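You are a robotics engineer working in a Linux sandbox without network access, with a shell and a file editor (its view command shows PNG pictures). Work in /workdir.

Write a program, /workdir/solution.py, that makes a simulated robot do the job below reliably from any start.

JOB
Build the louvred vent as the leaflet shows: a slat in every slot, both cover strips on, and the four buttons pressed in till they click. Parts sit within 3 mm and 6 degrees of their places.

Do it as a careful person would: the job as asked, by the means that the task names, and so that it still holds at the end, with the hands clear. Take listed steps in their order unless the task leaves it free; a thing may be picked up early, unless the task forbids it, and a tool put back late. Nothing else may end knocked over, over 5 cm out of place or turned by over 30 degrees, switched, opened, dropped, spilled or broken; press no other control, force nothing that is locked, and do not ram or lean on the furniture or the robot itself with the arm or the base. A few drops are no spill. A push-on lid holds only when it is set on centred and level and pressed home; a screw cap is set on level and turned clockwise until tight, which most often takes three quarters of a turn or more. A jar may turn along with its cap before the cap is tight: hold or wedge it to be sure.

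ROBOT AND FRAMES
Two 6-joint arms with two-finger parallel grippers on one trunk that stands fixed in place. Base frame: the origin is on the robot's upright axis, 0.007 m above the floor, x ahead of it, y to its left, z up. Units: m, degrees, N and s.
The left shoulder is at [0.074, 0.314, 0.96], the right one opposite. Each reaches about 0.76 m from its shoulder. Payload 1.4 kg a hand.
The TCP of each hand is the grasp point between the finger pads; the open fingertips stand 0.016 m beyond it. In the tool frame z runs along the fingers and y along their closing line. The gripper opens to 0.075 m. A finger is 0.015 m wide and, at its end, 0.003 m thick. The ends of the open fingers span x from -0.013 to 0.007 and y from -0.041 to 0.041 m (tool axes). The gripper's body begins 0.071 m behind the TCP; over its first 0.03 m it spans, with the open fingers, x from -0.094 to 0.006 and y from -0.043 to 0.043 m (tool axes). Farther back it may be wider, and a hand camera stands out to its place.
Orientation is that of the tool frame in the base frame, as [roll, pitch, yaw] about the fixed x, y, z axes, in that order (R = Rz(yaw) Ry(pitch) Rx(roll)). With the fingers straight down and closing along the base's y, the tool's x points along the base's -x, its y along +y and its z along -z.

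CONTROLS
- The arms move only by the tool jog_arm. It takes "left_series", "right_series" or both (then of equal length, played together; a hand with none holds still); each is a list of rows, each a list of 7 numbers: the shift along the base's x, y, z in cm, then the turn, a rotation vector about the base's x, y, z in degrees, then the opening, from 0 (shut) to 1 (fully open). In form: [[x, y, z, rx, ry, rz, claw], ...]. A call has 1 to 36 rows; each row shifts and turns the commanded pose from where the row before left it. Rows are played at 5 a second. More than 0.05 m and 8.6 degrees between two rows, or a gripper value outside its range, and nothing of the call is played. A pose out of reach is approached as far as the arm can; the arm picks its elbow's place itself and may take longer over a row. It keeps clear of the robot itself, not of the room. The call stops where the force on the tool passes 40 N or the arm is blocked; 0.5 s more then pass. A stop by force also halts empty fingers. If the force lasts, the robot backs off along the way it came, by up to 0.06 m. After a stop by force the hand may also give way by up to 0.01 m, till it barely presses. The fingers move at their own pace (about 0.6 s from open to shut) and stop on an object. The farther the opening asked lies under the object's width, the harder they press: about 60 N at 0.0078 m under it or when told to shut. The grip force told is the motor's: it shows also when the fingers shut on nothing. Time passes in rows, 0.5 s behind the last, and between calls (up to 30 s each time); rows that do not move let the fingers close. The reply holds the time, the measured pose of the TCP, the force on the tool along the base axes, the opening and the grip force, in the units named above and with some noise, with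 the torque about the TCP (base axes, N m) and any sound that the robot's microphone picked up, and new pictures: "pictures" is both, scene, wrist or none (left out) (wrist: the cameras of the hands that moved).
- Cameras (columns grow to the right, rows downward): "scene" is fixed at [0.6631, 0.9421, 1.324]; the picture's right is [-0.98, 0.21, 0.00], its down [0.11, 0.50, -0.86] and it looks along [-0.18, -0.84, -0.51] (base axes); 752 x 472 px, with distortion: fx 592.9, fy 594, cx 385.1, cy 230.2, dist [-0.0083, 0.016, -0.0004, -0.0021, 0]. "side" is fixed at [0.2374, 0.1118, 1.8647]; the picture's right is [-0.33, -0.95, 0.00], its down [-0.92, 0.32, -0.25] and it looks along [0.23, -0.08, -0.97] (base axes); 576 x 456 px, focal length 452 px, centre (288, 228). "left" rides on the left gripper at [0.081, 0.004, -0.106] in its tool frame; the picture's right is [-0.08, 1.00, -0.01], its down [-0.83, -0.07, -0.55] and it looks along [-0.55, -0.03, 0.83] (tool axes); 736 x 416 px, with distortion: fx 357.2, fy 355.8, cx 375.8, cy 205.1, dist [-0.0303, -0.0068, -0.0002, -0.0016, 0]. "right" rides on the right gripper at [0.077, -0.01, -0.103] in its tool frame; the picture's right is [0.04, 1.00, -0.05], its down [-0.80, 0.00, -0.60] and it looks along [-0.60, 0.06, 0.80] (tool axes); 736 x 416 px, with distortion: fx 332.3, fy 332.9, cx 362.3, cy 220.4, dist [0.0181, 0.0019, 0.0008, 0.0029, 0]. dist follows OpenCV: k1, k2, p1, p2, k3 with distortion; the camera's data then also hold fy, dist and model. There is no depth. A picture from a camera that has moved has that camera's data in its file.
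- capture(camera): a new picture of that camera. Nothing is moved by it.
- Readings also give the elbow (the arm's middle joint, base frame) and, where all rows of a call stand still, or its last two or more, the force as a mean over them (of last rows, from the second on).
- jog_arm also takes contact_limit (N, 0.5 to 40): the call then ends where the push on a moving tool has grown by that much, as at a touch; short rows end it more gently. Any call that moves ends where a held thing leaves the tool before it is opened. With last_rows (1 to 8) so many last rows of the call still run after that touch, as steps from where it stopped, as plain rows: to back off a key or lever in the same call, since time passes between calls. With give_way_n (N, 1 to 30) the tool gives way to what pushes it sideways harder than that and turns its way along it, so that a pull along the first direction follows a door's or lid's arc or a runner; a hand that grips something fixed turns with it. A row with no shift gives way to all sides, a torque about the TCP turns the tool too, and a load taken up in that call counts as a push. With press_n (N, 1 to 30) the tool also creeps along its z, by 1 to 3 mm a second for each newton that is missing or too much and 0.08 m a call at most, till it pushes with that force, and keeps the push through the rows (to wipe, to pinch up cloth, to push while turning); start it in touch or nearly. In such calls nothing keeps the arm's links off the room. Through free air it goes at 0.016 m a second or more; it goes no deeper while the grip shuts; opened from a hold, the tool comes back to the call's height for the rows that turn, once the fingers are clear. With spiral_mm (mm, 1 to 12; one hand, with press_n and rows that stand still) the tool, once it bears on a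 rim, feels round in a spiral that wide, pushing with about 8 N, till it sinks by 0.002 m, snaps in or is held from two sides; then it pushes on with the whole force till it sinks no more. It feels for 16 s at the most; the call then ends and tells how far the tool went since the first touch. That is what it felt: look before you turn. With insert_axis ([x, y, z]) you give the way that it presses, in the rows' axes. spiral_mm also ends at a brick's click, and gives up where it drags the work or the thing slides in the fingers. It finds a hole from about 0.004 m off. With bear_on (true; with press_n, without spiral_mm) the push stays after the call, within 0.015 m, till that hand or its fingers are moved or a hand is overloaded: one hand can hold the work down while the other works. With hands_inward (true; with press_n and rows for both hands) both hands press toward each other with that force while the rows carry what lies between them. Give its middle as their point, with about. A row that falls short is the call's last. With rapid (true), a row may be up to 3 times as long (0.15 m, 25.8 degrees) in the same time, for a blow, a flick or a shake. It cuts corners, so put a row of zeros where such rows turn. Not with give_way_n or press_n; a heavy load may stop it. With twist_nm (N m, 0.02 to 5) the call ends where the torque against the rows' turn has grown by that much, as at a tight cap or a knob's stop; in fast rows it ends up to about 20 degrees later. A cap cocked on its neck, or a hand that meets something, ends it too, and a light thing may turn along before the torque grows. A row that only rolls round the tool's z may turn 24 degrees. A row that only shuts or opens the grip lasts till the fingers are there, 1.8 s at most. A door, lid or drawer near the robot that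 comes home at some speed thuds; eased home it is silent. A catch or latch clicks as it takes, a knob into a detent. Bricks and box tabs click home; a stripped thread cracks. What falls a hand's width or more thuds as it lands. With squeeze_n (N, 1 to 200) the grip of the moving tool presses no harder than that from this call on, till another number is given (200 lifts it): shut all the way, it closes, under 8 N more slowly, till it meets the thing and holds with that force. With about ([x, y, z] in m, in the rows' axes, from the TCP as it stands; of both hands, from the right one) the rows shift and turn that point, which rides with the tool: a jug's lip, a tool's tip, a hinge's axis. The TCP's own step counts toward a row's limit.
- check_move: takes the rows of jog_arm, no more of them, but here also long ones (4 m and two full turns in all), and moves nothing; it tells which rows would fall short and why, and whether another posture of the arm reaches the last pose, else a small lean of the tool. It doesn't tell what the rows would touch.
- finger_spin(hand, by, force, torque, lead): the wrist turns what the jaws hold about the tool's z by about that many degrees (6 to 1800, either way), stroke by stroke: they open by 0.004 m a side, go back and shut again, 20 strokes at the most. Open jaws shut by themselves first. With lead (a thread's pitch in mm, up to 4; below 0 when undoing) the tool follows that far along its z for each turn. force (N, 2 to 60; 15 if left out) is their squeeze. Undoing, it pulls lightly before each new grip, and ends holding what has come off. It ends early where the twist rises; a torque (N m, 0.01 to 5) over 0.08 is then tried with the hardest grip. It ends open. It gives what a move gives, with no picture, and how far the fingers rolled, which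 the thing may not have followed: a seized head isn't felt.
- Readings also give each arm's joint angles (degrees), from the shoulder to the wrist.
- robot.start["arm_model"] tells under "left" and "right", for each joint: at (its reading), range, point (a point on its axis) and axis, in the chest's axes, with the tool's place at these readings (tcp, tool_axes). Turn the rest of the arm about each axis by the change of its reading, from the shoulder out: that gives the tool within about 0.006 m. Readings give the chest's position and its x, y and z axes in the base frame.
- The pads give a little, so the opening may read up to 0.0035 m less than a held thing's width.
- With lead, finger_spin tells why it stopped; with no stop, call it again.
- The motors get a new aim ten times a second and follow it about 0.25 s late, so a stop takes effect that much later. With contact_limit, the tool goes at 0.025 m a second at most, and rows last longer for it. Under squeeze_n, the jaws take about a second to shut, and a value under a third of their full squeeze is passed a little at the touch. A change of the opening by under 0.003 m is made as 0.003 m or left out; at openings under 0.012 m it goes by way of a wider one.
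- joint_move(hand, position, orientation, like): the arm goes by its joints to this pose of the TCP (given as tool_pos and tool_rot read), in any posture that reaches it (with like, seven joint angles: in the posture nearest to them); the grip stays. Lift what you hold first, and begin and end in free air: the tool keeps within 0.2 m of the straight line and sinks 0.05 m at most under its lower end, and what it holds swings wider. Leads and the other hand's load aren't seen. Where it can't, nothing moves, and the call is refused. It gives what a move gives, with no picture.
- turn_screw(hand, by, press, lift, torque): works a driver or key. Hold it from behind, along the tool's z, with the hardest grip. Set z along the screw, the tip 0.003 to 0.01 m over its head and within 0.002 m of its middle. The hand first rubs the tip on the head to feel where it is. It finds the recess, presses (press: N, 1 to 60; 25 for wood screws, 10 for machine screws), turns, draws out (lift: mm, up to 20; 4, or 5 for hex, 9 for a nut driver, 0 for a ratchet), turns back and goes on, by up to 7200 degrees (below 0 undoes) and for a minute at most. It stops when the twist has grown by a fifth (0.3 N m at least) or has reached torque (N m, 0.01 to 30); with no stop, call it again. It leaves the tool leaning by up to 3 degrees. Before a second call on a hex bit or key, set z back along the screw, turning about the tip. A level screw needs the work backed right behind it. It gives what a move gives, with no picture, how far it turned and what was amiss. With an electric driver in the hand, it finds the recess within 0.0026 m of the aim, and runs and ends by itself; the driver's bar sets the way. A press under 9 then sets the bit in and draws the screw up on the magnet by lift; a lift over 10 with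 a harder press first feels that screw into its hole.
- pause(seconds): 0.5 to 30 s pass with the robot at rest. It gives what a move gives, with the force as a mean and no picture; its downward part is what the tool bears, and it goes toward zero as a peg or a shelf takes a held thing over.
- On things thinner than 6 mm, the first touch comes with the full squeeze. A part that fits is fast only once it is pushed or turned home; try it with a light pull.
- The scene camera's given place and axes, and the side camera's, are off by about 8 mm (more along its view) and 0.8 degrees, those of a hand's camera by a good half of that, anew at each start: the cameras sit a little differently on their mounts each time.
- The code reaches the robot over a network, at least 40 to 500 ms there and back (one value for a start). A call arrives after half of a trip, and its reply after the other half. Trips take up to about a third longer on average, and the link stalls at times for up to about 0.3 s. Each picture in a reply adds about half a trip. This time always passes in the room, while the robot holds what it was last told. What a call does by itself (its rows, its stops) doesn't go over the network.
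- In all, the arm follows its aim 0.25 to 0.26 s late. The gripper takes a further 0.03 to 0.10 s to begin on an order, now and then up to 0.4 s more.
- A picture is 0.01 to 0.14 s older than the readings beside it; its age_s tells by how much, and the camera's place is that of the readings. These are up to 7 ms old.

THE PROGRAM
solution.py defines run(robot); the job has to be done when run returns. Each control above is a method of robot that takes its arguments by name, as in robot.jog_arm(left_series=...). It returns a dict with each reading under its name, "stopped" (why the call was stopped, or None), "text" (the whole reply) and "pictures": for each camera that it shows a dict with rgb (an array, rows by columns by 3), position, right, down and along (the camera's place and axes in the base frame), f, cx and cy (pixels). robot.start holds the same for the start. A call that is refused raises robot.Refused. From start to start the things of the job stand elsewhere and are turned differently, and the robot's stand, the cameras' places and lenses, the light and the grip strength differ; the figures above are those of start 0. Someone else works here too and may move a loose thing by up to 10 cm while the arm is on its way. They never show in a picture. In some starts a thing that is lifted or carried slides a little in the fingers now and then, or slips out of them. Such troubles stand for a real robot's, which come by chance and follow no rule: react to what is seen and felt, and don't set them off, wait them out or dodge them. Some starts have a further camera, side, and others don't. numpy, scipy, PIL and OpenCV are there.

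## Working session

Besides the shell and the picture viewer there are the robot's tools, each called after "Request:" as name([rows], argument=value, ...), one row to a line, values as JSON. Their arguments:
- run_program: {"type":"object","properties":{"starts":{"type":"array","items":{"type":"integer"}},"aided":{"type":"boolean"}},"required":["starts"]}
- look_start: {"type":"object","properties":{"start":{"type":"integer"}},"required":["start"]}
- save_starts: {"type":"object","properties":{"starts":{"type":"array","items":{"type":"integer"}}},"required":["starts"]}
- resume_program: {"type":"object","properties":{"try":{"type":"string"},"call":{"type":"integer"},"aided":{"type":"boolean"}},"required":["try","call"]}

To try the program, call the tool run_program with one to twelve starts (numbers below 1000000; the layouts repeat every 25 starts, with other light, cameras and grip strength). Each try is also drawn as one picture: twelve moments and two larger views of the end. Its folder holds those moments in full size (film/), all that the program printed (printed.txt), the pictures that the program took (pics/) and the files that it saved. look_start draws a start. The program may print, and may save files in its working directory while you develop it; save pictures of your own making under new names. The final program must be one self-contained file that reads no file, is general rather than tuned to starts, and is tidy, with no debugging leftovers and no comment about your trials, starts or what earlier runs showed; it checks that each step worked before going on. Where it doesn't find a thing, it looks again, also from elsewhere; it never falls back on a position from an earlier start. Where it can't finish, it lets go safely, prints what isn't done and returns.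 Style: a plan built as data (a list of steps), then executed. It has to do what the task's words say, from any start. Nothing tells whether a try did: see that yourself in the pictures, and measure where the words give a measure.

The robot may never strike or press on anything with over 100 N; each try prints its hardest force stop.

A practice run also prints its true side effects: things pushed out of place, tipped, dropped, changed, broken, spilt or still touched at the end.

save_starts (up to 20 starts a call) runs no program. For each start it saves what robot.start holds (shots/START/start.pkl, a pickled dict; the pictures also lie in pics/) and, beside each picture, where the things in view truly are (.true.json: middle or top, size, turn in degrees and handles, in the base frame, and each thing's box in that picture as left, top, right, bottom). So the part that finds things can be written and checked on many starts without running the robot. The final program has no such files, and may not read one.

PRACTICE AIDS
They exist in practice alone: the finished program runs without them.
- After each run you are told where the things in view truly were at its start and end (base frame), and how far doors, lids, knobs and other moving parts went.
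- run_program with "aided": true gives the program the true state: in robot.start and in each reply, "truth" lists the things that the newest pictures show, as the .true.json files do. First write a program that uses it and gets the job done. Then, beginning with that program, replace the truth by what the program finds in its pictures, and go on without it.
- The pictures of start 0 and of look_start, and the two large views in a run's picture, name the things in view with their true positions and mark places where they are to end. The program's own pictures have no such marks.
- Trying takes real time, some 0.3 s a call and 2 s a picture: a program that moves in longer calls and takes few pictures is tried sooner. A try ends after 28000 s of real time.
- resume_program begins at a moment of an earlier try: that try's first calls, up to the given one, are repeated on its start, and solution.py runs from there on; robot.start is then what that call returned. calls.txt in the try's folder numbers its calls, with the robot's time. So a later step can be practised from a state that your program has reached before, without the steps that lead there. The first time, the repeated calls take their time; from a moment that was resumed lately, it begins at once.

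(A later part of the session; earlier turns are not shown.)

Request:
run_program(starts=[30,31,32,33,34,35,36,37,38,39,40,41])

```text
start 30: the program ran to its end; ended at 982 s after 405 calls; force stops 0; side effects: none; picture: runs/029_start30/film.png
truly, at the start (base frame, m): louvre slat middle [0.565, 0.356, 0.78], turned 90.0 degrees; louvre slat middle [0.565, 0.324, 0.78], turned 90.0 degrees; louvre slat middle [0.565, 0.292, 0.78], turned 90.0 degrees; louvre slat middle [0.565, 0.26, 0.78], turned 90.0 degrees; louvre slat middle [0.565, 0.228, 0.78], turned 90.0 degrees; louvre slat middle [0.565, 0.196, 0.78], turned 90.0 degrees; louvre slat middle [0.565, 0.164, 0.78], turned 90.0 degrees; cover strip middle [0.542, -0.225, 0.766], turned -167.0 degrees; cover strip middle [0.566, -0.294, 0.766], turned -173.0 degrees; beech button middle [0.48, -0.37, 0.772], turned -174.0 degrees; beech button middle [0.53, -0.37, 0.772], turned -72.0 degrees; beech button middle [0.58, -0.37, 0.772], turned 54.0 degrees; beech button middle [0.63, -0.37, 0.772], turned 19.0 degrees
truly, at the end (base frame, m): louvre slat middle [0.564, 0.078, 0.775], turned -90.0 degrees; louvre slat middle [0.565, 0.046, 0.775], turned -90.0 degrees; louvre slat middle [0.565, 0.014, 0.775], turned -90.0 degrees; louvre slat middle [0.565, -0.018, 0.775], turned -90.0 degrees; louvre slat middle [0.565, -0.05, 0.775], turned -90.0 degrees; louvre slat middle [0.565, -0.082, 0.775], turned -90.0 degrees; louvre slat middle [0.565, -0.114, 0.775], turned -90.0 degrees; cover strip middle [0.647, -0.018, 0.8], turned -90.0 degrees; cover strip middle [0.483, -0.018, 0.8], turned -90.0 degrees; beech button middle [0.483, 0.1, 0.802], turned -126.0 degrees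; beech button middle [0.483, -0.136, 0.802], turned -39.0 degrees; beech button middle [0.647, -0.135, 0.802], turned 79.0 degrees; beech button middle [0.647, 0.101, 0.802], turned 81.0 degrees
LEFT []

start 31: the program ran to its end; ended at 997 s after 434 calls; force stops 0; side effects: none; picture: runs/029_start31/film.png
truly, at the start (base frame, m): louvre slat middle [0.565, 0.389, 0.781], turned 88.0 degrees; louvre slat middle [0.564, 0.357, 0.781], turned 88.0 degrees; louvre slat middle [0.563, 0.325, 0.781], turned 88.0 degrees; louvre slat middle [0.562, 0.293, 0.781], turned 88.0 degrees; louvre slat middle [0.56, 0.261, 0.781], turned 88.0 degrees; louvre slat middle [0.559, 0.229, 0.781], turned 88.0 degrees; louvre slat middle [0.558, 0.197, 0.781], turned 88.0 degrees; cover strip middle [0.535, -0.179, 0.767], turned -175.0 degrees; cover strip middle [0.533, -0.267, 0.767], turned 176.0 degrees; beech button middle [0.452, -0.333, 0.773], turned -94.0 degrees; beech button middle [0.502, -0.335, 0.773], turned -47.0 degrees; beech button middle [0.552, -0.337, 0.773], turned -158.0 degrees; beech button middle [0.602, -0.339, 0.773], turned -97.0 degrees; louvre frame middle [0.551, 0.015, 0.779], turned -92.0 degrees; louvre jig board middle [0.541, 0.016, 0.755], turned -92.0 degrees
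truly, at the end (base frame, m): louvre slat middle [0.555, 0.111, 0.776], turned -92.0 degrees; louvre slat middle [0.554, 0.079, 0.776], turned -92.0 degrees; louvre slat middle [0.552, 0.047, 0.776], turned -92.0 degrees; louvre slat middle [0.551, 0.015, 0.776], turned -92.0 degrees; louvre slat middle [0.55, -0.017, 0.776], turned -92.0 degrees; louvre slat middle [0.548, -0.049, 0.776], turned -92.0 degrees; louvre slat middle [0.547, -0.081, 0.776], turned -92.0 degrees; cover strip middle [0.633, 0.012, 0.801], turned -93.0 degrees; cover strip middle [0.469, 0.019, 0.801], turned -92.0 degrees; beech button middle [0.474, 0.137, 0.802], turned -45.0 degrees; beech button middle [0.464, -0.099, 0.802], turned -16.0 degrees; beech button middle [0.628, -0.106, 0.802], turned -137.0 degrees; beech button middle [0.638, 0.13, 0.802], turned -37.0 degrees
slat 3: the slat is not home
LEFT []

start 32: the program ran to its end; ended at 1094 s after 445 calls; force stops 0; side effects: none; picture: runs/029_start32/film.png
truly, at the start (base frame, m): louvre slat middle [0.545, 0.312, 0.777], turned 93.0 degrees; louvre slat middle [0.546, 0.28, 0.777], turned 93.0 degrees; louvre slat middle [0.548, 0.248, 0.777], turned 93.0 degrees; louvre slat middle [0.55, 0.216, 0.777], turned -86.0 degrees; louvre slat middle [0.552, 0.184, 0.777], turned 93.0 degrees; louvre slat middle [0.554, 0.152, 0.777], turned 93.0 degrees; louvre slat middle [0.556, 0.12, 0.777], turned -87.0 degrees; cover strip middle [0.583, -0.263, 0.763], turned -168.0 degrees; cover strip middle [0.579, -0.348, 0.763], turned -171.0 degrees; beech button middle [0.504, -0.418, 0.77], turned 15.0 degrees; beech button middle [0.554, -0.415, 0.77], turned 113.0 degrees; beech button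 middle [0.604, -0.412, 0.77], turned 172.0 degrees; beech button middle [0.654, -0.409, 0.77], turned 76.0 degrees
truly, at the end (base frame, m): louvre slat middle [0.561, 0.034, 0.773], turned -86.0 degrees; louvre slat middle [0.563, 0.002, 0.773], turned -86.0 degrees; louvre slat middle [0.565, -0.029, 0.773], turned -86.0 degrees; louvre slat middle [0.567, -0.061, 0.773], turned 94.0 degrees; louvre slat middle [0.569, -0.093, 0.773], turned -86.0 degrees; louvre slat middle [0.571, -0.125, 0.773], turned -86.0 degrees; louvre slat middle [0.573, -0.157, 0.773], turned 94.0 degrees; cover strip middle [0.649, -0.056, 0.797], turned -86.0 degrees; cover strip middle [0.485, -0.067, 0.797], turned -86.0 degrees; beech button middle [0.478, 0.051, 0.799], turned 76.0 degrees; beech button middle [0.493, -0.184, 0.799], turned 140.0 degrees; beech button middle [0.657, -0.174, 0.799], turned -157.0 degrees; beech button middle [0.641, 0.062, 0.799], turned 121.0 degrees
slat 4: the slat is not home
LEFT []

start 33: the program ran to its end; ended at 962 s after 438 calls; force stops 0; side effects: none; picture: runs/029_start33/film.png
truly, at the start (base frame, m): louvre slat middle [0.53, 0.374, 0.768], turned 94.0 degrees; louvre slat middle [0.532, 0.342, 0.768], turned 94.0 degrees; louvre slat middle [0.534, 0.31, 0.768], turned 94.0 degrees; louvre slat middle [0.537, 0.278, 0.768], turned 94.0 degrees; louvre slat middle [0.539, 0.247, 0.768], turned 94.0 degrees; louvre slat middle [0.541, 0.215, 0.768], turned 94.0 degrees; louvre slat middle [0.543, 0.183, 0.768], turned 94.0 degrees; cover strip middle [0.549, -0.209, 0.754], turned -164.0 degrees; cover strip middle [0.569, -0.283, 0.754], turned -166.0 degrees; beech button middle [0.494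, -0.356, 0.761], turned 54.0 degrees; beech button middle [0.544, -0.352, 0.761], turned -100.0 degrees; beech button middle [0.594, -0.349, 0.761], turned 33.0 degrees; beech button middle [0.643, -0.346, 0.761], turned -89.0 degrees
truly, at the end (base frame, m): louvre slat middle [0.549, 0.097, 0.764], turned -86.0 degrees; louvre slat middle [0.551, 0.065, 0.764], turned -86.0 degrees; louvre slat middle [0.553, 0.033, 0.764], turned -86.0 degrees; louvre slat middle [0.555, 0.001, 0.764], turned -86.0 degrees; louvre slat middle [0.557, -0.031, 0.764], turned -86.0 degrees; louvre slat middle [0.559, -0.063, 0.764], turned -86.0 degrees; louvre slat middle [0.562, -0.095, 0.764], turned -86.0 degrees; cover strip middle [0.637, 0.007, 0.788], turned -86.0 degrees; cover strip middle [0.473, -0.004, 0.788], turned -86.0 degrees; beech button middle [0.465, 0.113, 0.79], turned 102.0 degrees; beech button middle [0.481, -0.122, 0.79], turned -73.0 degrees; beech button middle [0.645, -0.111, 0.79], turned 49.0 degrees; beech button middle [0.629, 0.125, 0.79], turned -26.0 degrees
slat 5: the slat is not home
LEFT []

start 34: the program ran to its end; ended at 1140 s after 428 calls; force stops 0; side effects: none; picture: runs/029_start34/film.png
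truly, at the start (base frame, m): louvre slat middle [0.526, 0.328, 0.78], turned 95.0 degrees; louvre slat middle [0.53, 0.296, 0.78], turned 95.0 degrees; louvre slat middle [0.533, 0.264, 0.78], turned 95.0 degrees; louvre slat middle [0.536, 0.232, 0.78], turned 95.0 degrees; louvre slat middle [0.539, 0.2, 0.78], turned 95.0 degrees; louvre slat middle [0.542, 0.168, 0.78], turned 95.0 degrees; louvre slat middle [0.545, 0.137, 0.78], turned 95.0 degrees; cover strip middle [0.552, -0.258, 0.766], turned -176.0 degrees; cover strip middle [0.58, -0.331, 0.766], turned -162.0 degrees; beech button middle [0.511, -0.403, 0.772], turned -7.0 degrees; beech button middle [0.56, -0.398, 0.772], turned -158.0 degrees; beech button middle [0.61, -0.394, 0.772], turned -13.0 degrees; beech button middle [0.66, -0.389, 0.772], turned -142.0 degrees
truly, at the end (base frame, m): louvre slat middle [0.552, 0.051, 0.775], turned -85.0 degrees; louvre slat middle [0.555, 0.019, 0.775], turned -85.0 degrees; louvre slat middle [0.558, -0.013, 0.775], turned -85.0 degrees; louvre slat middle [0.562, -0.045, 0.775], turned -85.0 degrees; louvre slat middle [0.564, -0.077, 0.775], turned -85.0 degrees; louvre slat middle [0.568, -0.108, 0.775], turned -85.0 degrees; louvre slat middle [0.571, -0.14, 0.775], turned -85.0 degrees; cover strip middle [0.643, -0.037, 0.8], turned -85.0 degrees; cover strip middle [0.48, -0.053, 0.8], turned -85.0 degrees; beech button middle [0.469, 0.065, 0.801], turned 53.0 degrees; beech button middle [0.491, -0.17, 0.801], turned -134.0 degrees; beech button middle [0.654, -0.154, 0.801], turned 18.0 degrees; beech button middle [0.632, 0.081, 0.801], turned -81.0 degrees
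cover strip 1: a strip slipped out of the right hand
LEFT []

start 35: the program ran to its end; ended at 925 s after 393 calls; force stops 0; side effects: none; picture: runs/029_start35/film.png
truly, at the start (base frame, m): louvre slat middle [0.563, 0.245, 0.773], turned 89.0 degrees; louvre slat middle [0.562, 0.213, 0.773], turned 89.0 degrees; louvre slat middle [0.561, 0.181, 0.773], turned 89.0 degrees; louvre slat middle [0.56, 0.149, 0.773], turned 89.0 degrees; louvre slat middle [0.559, 0.117, 0.773], turned 89.0 degrees; louvre slat middle [0.559, 0.085, 0.773], turned 89.0 degrees; louvre slat middle [0.558, 0.053, 0.773], turned 89.0 degrees; cover strip middle [0.541, -0.323, 0.759], turned 170.0 degrees; cover strip middle [0.55, -0.399, 0.759], turned 175.0 degrees; beech button middle [0.459, -0.479, 0.765], turned 86.0 degrees; beech button middle [0.509, -0.48, 0.765], turned -12.0 degrees; beech button middle [0.559, -0.481, 0.765], turned 64.0 degrees; beech button middle [0.609, -0.483, 0.765], turned 35.0 degrees; louvre frame middle [0.553, -0.129, 0.771], turned -91.0 degrees; louvre jig board middle [0.543, -0.129, 0.747], turned -91.0 degrees
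truly, at the end (base frame, m): louvre slat middle [0.556, -0.033, 0.768], turned -91.0 degrees; louvre slat middle [0.555, -0.065, 0.768], turned -91.0 degrees; louvre slat middle [0.554, -0.097, 0.768], turned -91.0 degrees; louvre slat middle [0.553, -0.129, 0.768], turned -91.0 degrees; louvre slat middle [0.552, -0.161, 0.768], turned -91.0 degrees; louvre slat middle [0.552, -0.193, 0.768], turned -91.0 degrees; louvre slat middle [0.551, -0.225, 0.768], turned -91.0 degrees; cover strip middle [0.635, -0.131, 0.793], turned -91.0 degrees; cover strip middle [0.471, -0.127, 0.793], turned -92.0 degrees; beech button middle [0.474, -0.009, 0.795], turned 143.0 degrees; beech button middle [0.468, -0.245, 0.795], turned 18.0 degrees; beech button middle [0.632, -0.249, 0.795], turned 89.0 degrees; beech button middle [0.638, -0.013, 0.795], turned 84.0 degrees; louvre frame middle [0.553, -0.129, 0.771], turned -91.0 degrees; louvre jig board middle [0.543, -0.129, 0.747], turned -91.0 degrees
LEFT []

start 36: the program ran to its end; ended at 936 s after 435 calls; force stops 0; side effects: none; picture: runs/029_start36/film.png
truly, at the start (base frame, m): louvre slat middle [0.545, 0.341, 0.773], turned 96.0 degrees; louvre slat middle [0.548, 0.31, 0.773], turned 96.0 degrees; louvre slat middle [0.551, 0.278, 0.773], turned 96.0 degrees; louvre slat middle [0.554, 0.246, 0.773], turned 96.0 degrees; louvre slat middle [0.557, 0.214, 0.773], turned 96.0 degrees; louvre slat middle [0.56, 0.182, 0.773], turned 96.0 degrees; louvre slat middle [0.563, 0.15, 0.773], turned 96.0 degrees; cover strip middle [0.573, -0.238, 0.759], turned -178.0 degrees; cover strip middle [0.588, -0.29, 0.759], turned 4.0 degrees; beech button middle [0.531, -0.389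, 0.766], turned -141.0 degrees; beech button middle [0.581, -0.384, 0.766], turned 176.0 degrees; beech button middle [0.63, -0.38, 0.766], turned 16.0 degrees; beech button middle [0.68, -0.375, 0.766], turned -74.0 degrees
truly, at the end (base frame, m): louvre slat middle [0.572, 0.065, 0.769], turned -84.0 degrees; louvre slat middle [0.575, 0.033, 0.769], turned -84.0 degrees; louvre slat middle [0.578, 0.001, 0.769], turned -84.0 degrees; louvre slat middle [0.581, -0.031, 0.769], turned -84.0 degrees; louvre slat middle [0.584, -0.063, 0.769], turned -84.0 degrees; louvre slat middle [0.587, -0.094, 0.769], turned -84.0 degrees; louvre slat middle [0.59, -0.126, 0.769], turned -84.0 degrees; cover strip middle [0.663, -0.023, 0.794], turned -85.0 degrees; cover strip middle [0.499, -0.038, 0.794], turned 95.0 degrees; beech button middle [0.488, 0.079, 0.795], turned -81.0 degrees; beech button middle [0.511, -0.156, 0.795], turned -164.0 degrees; beech button middle [0.674, -0.14, 0.795], turned 35.0 degrees; beech button middle [0.651, 0.095, 0.795], turned -24.0 degrees
LEFT []

start 37: the program ran to its end; ended at 998 s after 441 calls; force stops 0; side effects: none; picture: runs/029_start37/film.png
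truly, at the start (base frame, m): louvre slat middle [0.558, 0.41, 0.777], turned 93.0 degrees; louvre slat middle [0.56, 0.378, 0.777], turned 93.0 degrees; louvre slat middle [0.562, 0.346, 0.777], turned 93.0 degrees; louvre slat middle [0.563, 0.314, 0.777], turned 93.0 degrees; louvre slat middle [0.565, 0.282, 0.777], turned 93.0 degrees; louvre slat middle [0.567, 0.25, 0.777], turned 93.0 degrees; louvre slat middle [0.569, 0.218, 0.777], turned 93.0 degrees; cover strip middle [0.567, -0.167, 0.763], turned 2.0 degrees; cover strip middle [0.575, -0.229, 0.763], turned -176.0 degrees; beech button middle [0.512, -0.32, 0.77], turned -163.0 degrees; beech button middle [0.562, -0.317, 0.77], turned 42.0 degrees; beech button middle [0.612, -0.314, 0.77], turned 24.0 degrees; beech button middle [0.662, -0.312, 0.77], turned 159.0 degrees
truly, at the end (base frame, m): louvre slat middle [0.573, 0.132, 0.773], turned -87.0 degrees; louvre slat middle [0.575, 0.1, 0.773], turned -87.0 degrees; louvre slat middle [0.576, 0.068, 0.773], turned -87.0 degrees; louvre slat middle [0.578, 0.036, 0.773], turned -87.0 degrees; louvre slat middle [0.58, 0.004, 0.773], turned -87.0 degrees; louvre slat middle [0.582, -0.028, 0.773], turned -87.0 degrees; louvre slat middle [0.583, -0.06, 0.773], turned -87.0 degrees; cover strip middle [0.66, 0.041, 0.798], turned 93.0 degrees; cover strip middle [0.497, 0.032, 0.798], turned -87.0 degrees; beech button middle [0.49, 0.15, 0.799], turned -112.0 degrees; beech button middle [0.503, -0.086, 0.799], turned 75.0 degrees; beech button middle [0.666, -0.077, 0.799], turned 43.0 degrees; beech button middle [0.654, 0.158, 0.799], turned -162.0 degrees
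LEFT []

start 38: the program ran to its end; ended at 1025 s after 442 calls; force stops 0; side effects: none; picture: runs/029_start38/film.png
truly, at the start (base frame, m): louvre slat middle [0.565, 0.386, 0.782], turned 88.0 degrees; louvre slat middle [0.564, 0.354, 0.782], turned 88.0 degrees; louvre slat middle [0.563, 0.322, 0.782], turned -92.0 degrees; louvre slat middle [0.561, 0.29, 0.782], turned 88.0 degrees; louvre slat middle [0.56, 0.258, 0.782], turned 88.0 degrees; louvre slat middle [0.558, 0.226, 0.782], turned 88.0 degrees; louvre slat middle [0.557, 0.194, 0.782], turned 88.0 degrees; cover strip middle [0.547, -0.181, 0.768], turned -171.0 degrees; cover strip middle [0.524, -0.264, 0.768], turned 180.0 degrees; beech button middle [0.449, -0.336, 0.774], turned -56.0 degrees; beech button middle [0.499, -0.338, 0.774], turned 29.0 degrees; beech button middle [0.549, -0.34, 0.774], turned 121.0 degrees; beech button middle [0.599, -0.342, 0.774], turned -160.0 degrees
truly, at the end (base frame, m): louvre slat middle [0.553, 0.108, 0.777], turned -92.0 degrees; louvre slat middle [0.552, 0.076, 0.777], turned -92.0 degrees; louvre slat middle [0.55, 0.044, 0.777], turned 88.0 degrees; louvre slat middle [0.549, 0.012, 0.777], turned -92.0 degrees; louvre slat middle [0.548, -0.02, 0.777], turned -92.0 degrees; louvre slat middle [0.546, -0.052, 0.777], turned -92.0 degrees; louvre slat middle [0.546, -0.084, 0.777], turned -92.0 degrees; cover strip middle [0.631, 0.009, 0.802], turned -92.0 degrees; cover strip middle [0.467, 0.016, 0.802], turned -93.0 degrees; beech button middle [0.472, 0.134, 0.803], turned -8.0 degrees; beech button middle [0.463, -0.102, 0.803], turned 59.0 degrees; beech button middle [0.626, -0.109, 0.803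], turned 141.0 degrees; beech button middle [0.636, 0.127, 0.803], turned -95.0 degrees
LEFT []

start 39: the program ran to its end; ended at 1113 s after 424 calls; force stops 0; side effects: none; picture: runs/029_start39/film.png
truly, at the start (base frame, m): louvre slat middle [0.562, 0.331, 0.78], turned 88.0 degrees; louvre slat middle [0.561, 0.299, 0.78], turned 88.0 degrees; louvre slat middle [0.56, 0.267, 0.78], turned 88.0 degrees; louvre slat middle [0.559, 0.235, 0.78], turned 88.0 degrees; louvre slat middle [0.558, 0.203, 0.78], turned 88.0 degrees; louvre slat middle [0.557, 0.171, 0.78], turned 88.0 degrees; louvre slat middle [0.556, 0.139, 0.78], turned 88.0 degrees; cover strip middle [0.541, -0.232, 0.766], turned 165.0 degrees; cover strip middle [0.521, -0.325, 0.766], turned 7.0 degrees; beech button middle [0.452, -0.391, 0.773], turned -7.0 degrees; beech button middle [0.502, -0.393, 0.773], turned -136.0 degrees; beech button middle [0.552, -0.395, 0.773], turned 32.0 degrees; beech button middle [0.602, -0.397, 0.773], turned -135.0 degrees; louvre frame middle [0.549, -0.043, 0.778], turned -92.0 degrees; louvre jig board middle [0.539, -0.042, 0.755], turned -92.0 degrees
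truly, at the end (base frame, m): louvre slat middle [0.552, 0.053, 0.775], turned -92.0 degrees; louvre slat middle [0.551, 0.021, 0.775], turned -92.0 degrees; louvre slat middle [0.55, -0.011, 0.775], turned -92.0 degrees; louvre slat middle [0.549, -0.043, 0.775], turned -92.0 degrees; louvre slat middle [0.548, -0.075, 0.775], turned -92.0 degrees; louvre slat middle [0.547, -0.107, 0.775], turned -92.0 degrees; louvre slat middle [0.545, -0.139, 0.775], turned -92.0 degrees; cover strip middle [0.631, -0.046, 0.8], turned -92.0 degrees; cover strip middle [0.467, -0.04, 0.8], turned 88.0 degrees; beech button middle [0.471, 0.078, 0.802], turned 46.0 degrees; beech button middle [0.463, -0.158, 0.802], turned -106.0 degrees; beech button middle [0.627, -0.164, 0.802], turned 62.0 degrees; beech button middle [0.635, 0.072, 0.802], turned -77.0 degrees
LEFT []

start 40: the program ran to its end; ended at 955 s after 446 calls; force stops 0; side effects: none; picture: runs/029_start40/film.png
truly, at the start (base frame, m): louvre slat middle [0.572, 0.313, 0.781], turned 89.0 degrees; louvre slat middle [0.572, 0.281, 0.781], turned 89.0 degrees; louvre slat middle [0.571, 0.249, 0.781], turned 89.0 degrees; louvre slat middle [0.571, 0.217, 0.781], turned 89.0 degrees; louvre slat middle [0.571, 0.185, 0.781], turned 89.0 degrees; louvre slat middle [0.57, 0.153, 0.781], turned 89.0 degrees; louvre slat middle [0.57, 0.121, 0.781], turned 89.0 degrees; cover strip middle [0.538, -0.259, 0.767], turned -170.0 degrees; cover strip middle [0.55, -0.353, 0.767], turned -176.0 degrees; beech button middle [0.48, -0.413, 0.774], turned 24.0 degrees; beech button middle [0.53, -0.413, 0.774], turned 126.0 degrees; beech button middle [0.58, -0.414, 0.774], turned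 121.0 degrees; beech button middle [0.63, -0.414, 0.774], turned 157.0 degrees
truly, at the end (base frame, m): louvre slat middle [0.569, 0.035, 0.777], turned -90.0 degrees; louvre slat middle [0.569, 0.003, 0.777], turned -90.0 degrees; louvre slat middle [0.569, -0.029, 0.777], turned -90.0 degrees; louvre slat middle [0.569, -0.061, 0.777], turned -90.0 degrees; louvre slat middle [0.568, -0.093, 0.777], turned -90.0 degrees; louvre slat middle [0.568, -0.125, 0.777], turned -90.0 degrees; louvre slat middle [0.568, -0.157, 0.777], turned -90.0 degrees; cover strip middle [0.651, -0.062, 0.802], turned -91.0 degrees; cover strip middle [0.487, -0.061, 0.802], turned -91.0 degrees; beech button middle [0.488, 0.057, 0.803], turned 73.0 degrees; beech button middle [0.486, -0.179, 0.803], turned 156.0 degrees; beech button middle [0.65, -0.18, 0.803], turned 141.0 degrees; beech button middle [0.652, 0.056, 0.803], turned -142.0 degrees
LEFT []

start 41: the program ran to its end; ended at 1010 s after 422 calls; force stops 0; side effects: none; picture: runs/029_start41/film.png
truly, at the start (base frame, m): louvre slat middle [0.563, 0.336, 0.773], turned 88.0 degrees; louvre slat middle [0.562, 0.304, 0.773], turned 88.0 degrees; louvre slat middle [0.561, 0.272, 0.773], turned 88.0 degrees; louvre slat middle [0.56, 0.24, 0.773], turned 88.0 degrees; louvre slat middle [0.559, 0.208, 0.773], turned -92.0 degrees; louvre slat middle [0.558, 0.176, 0.773], turned 88.0 degrees; louvre slat middle [0.557, 0.144, 0.773], turned 88.0 degrees; cover strip middle [0.537, -0.228, 0.759], turned -170.0 degrees; cover strip middle [0.521, -0.298, 0.759], turned -177.0 degrees; beech button middle [0.456, -0.387, 0.765], turned 51.0 degrees; beech button middle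 [0.506, -0.388, 0.765], turned -13.0 degrees; beech button middle [0.556, -0.39, 0.765], turned -160.0 degrees; beech button middle [0.606, -0.391, 0.765], turned 167.0 degrees
truly, at the end (base frame, m): louvre slat middle [0.554, 0.058, 0.768], turned -92.0 degrees; louvre slat middle [0.553, 0.026, 0.768], turned -92.0 degrees; louvre slat middle [0.552, -0.006, 0.768], turned -92.0 degrees; louvre slat middle [0.551, -0.038, 0.768], turned -92.0 degrees; louvre slat middle [0.551, -0.07, 0.768], turned 88.0 degrees; louvre slat middle [0.549, -0.102, 0.768], turned -92.0 degrees; louvre slat middle [0.549, -0.134, 0.768], turned -92.0 degrees; cover strip middle [0.634, -0.04, 0.793], turned -92.0 degrees; cover strip middle [0.47, -0.035, 0.793], turned -92.0 degrees; beech button middle [0.473, 0.083, 0.795], turned 96.0 degrees; beech button middle [0.466, -0.153, 0.795], turned 17.0 degrees; beech button middle [0.63, -0.158, 0.795], turned -130.0 degrees; beech button middle [0.637, 0.078, 0.795], turned -143.0 degrees
LEFT []
```

```bash
cd /workdir && ls && ls dev dev/src && ls runs | tail -20
```

```text
dev
pics
runs
shots
solution.py
start0
dev:
base0.py
build.py
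cfg.txt
cov.py
dry.py
ed.py
fuzz.py
geo.py
geo1.pkl
hook.py
kin.py
lib.py
log.sh
mont.py
near.py
pins.py
plot.py
res.sh
src
t_all.py
t_lying.py
t_perturb.py
t_rec.py
t_sight.py
unused.py
x_button.py
x_fine.py
x_reach.py
zoom.py

dev/src:
a_head.py
b_solids.py
c_parts.py
d_vision.py
d_wsearch.py
e_arm.py
f_hands.py
g_cell.py
h_survey.py
h_take.py
i_slats.py
j_strips.py
k_buttons.py
z_plan.py
026_start22
026_start23
026_start24
026_start28
027_start17
027_start20
027_start28
028_start28
029_start30
029_start31
029_start32
029_start33
029_start34
029_start35
029_start36
029_start37
029_start38
029_start39
029_start40
029_start41
```

```bash
cd /workdir && python3 dev/near.py '029*' 2>&1 | tail -60
```

```text
029_start30 ['LEFT []'] 
029_start31 ['LEFT []'] slat 3: [130 298s] TROUBLE Setback('the slat is not home'); button 1: 7 sights
029_start32 ['LEFT []'] slat 4: look 31 share 0.82/135 moved [0, -2, -1, -4, 0, 0]; slat 4: [162 404s] TROUBLE Setback('the slat is not home')
029_start33 ['LEFT []'] slat 5: [195 424s] TROUBLE Setback('the slat is not home')
029_start34 ['LEFT []'] cover strip 1: [252 672s] TROUBLE Setback('a strip slipped out of the right hand'); button 1: 7 sights; button 4: 4 sights
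029_start35 ['LEFT []'] slat 1: look 16 share 0.84/129 moved [0, -2, -1, -3, 0, 0]; slat 2: look 21 share 0.84/131 moved [0, -1, 0, -3, -1, 0]; slat 3: look 26 share 0.82/130 moved [0, -2, 0, -4, 0, 0]; slat 4: look 31 share 0.84/132 moved [0, -2, -1, -3, 0, 0]; button 2: 4 sights
029_start36 ['LEFT []'] slat 1: look 17 share 0.78/230 moved [-1, -1, 10, 1, -3, 0]; slat 5: 6 sights; cover strip 1: 5 sights; button 4: 4 sights
029_start37 ['LEFT []'] slat 2: look 21 share 0.80/145 moved [0, -2, 0, -4, 0, 0]; slat 6: look 41 share 0.74/149 moved [0, -2, -1, -4, 0, 0]; cover strip 1: look 55 share 0.50/127 moved [0, 0, 0, 0, 0, 0]; cover strip 1: 5 sights; button 4: look 77 share 0.60/37 moved [0, 0, -3, 0, -5, 0]; button 4: 4 sights
029_start38 ['LEFT []'] button 2: 4 sights
029_start39 ['LEFT []'] button 1: 9 sights
029_start40 ['LEFT []'] button 2: look 69 share 0.61/32 moved [0, 0, 1, 0, 0, 0]; button 2: 4 sights; button 3: 5 sights
029_start41 ['LEFT []'] slat 1: look 20 share 0.60/170 moved [0, 0, 0, 0, 0, 0]; slat 2: look 24 share 0.62/177 moved [1, 0, 0, 0, -1, 0]; button 2: 4 sights
```

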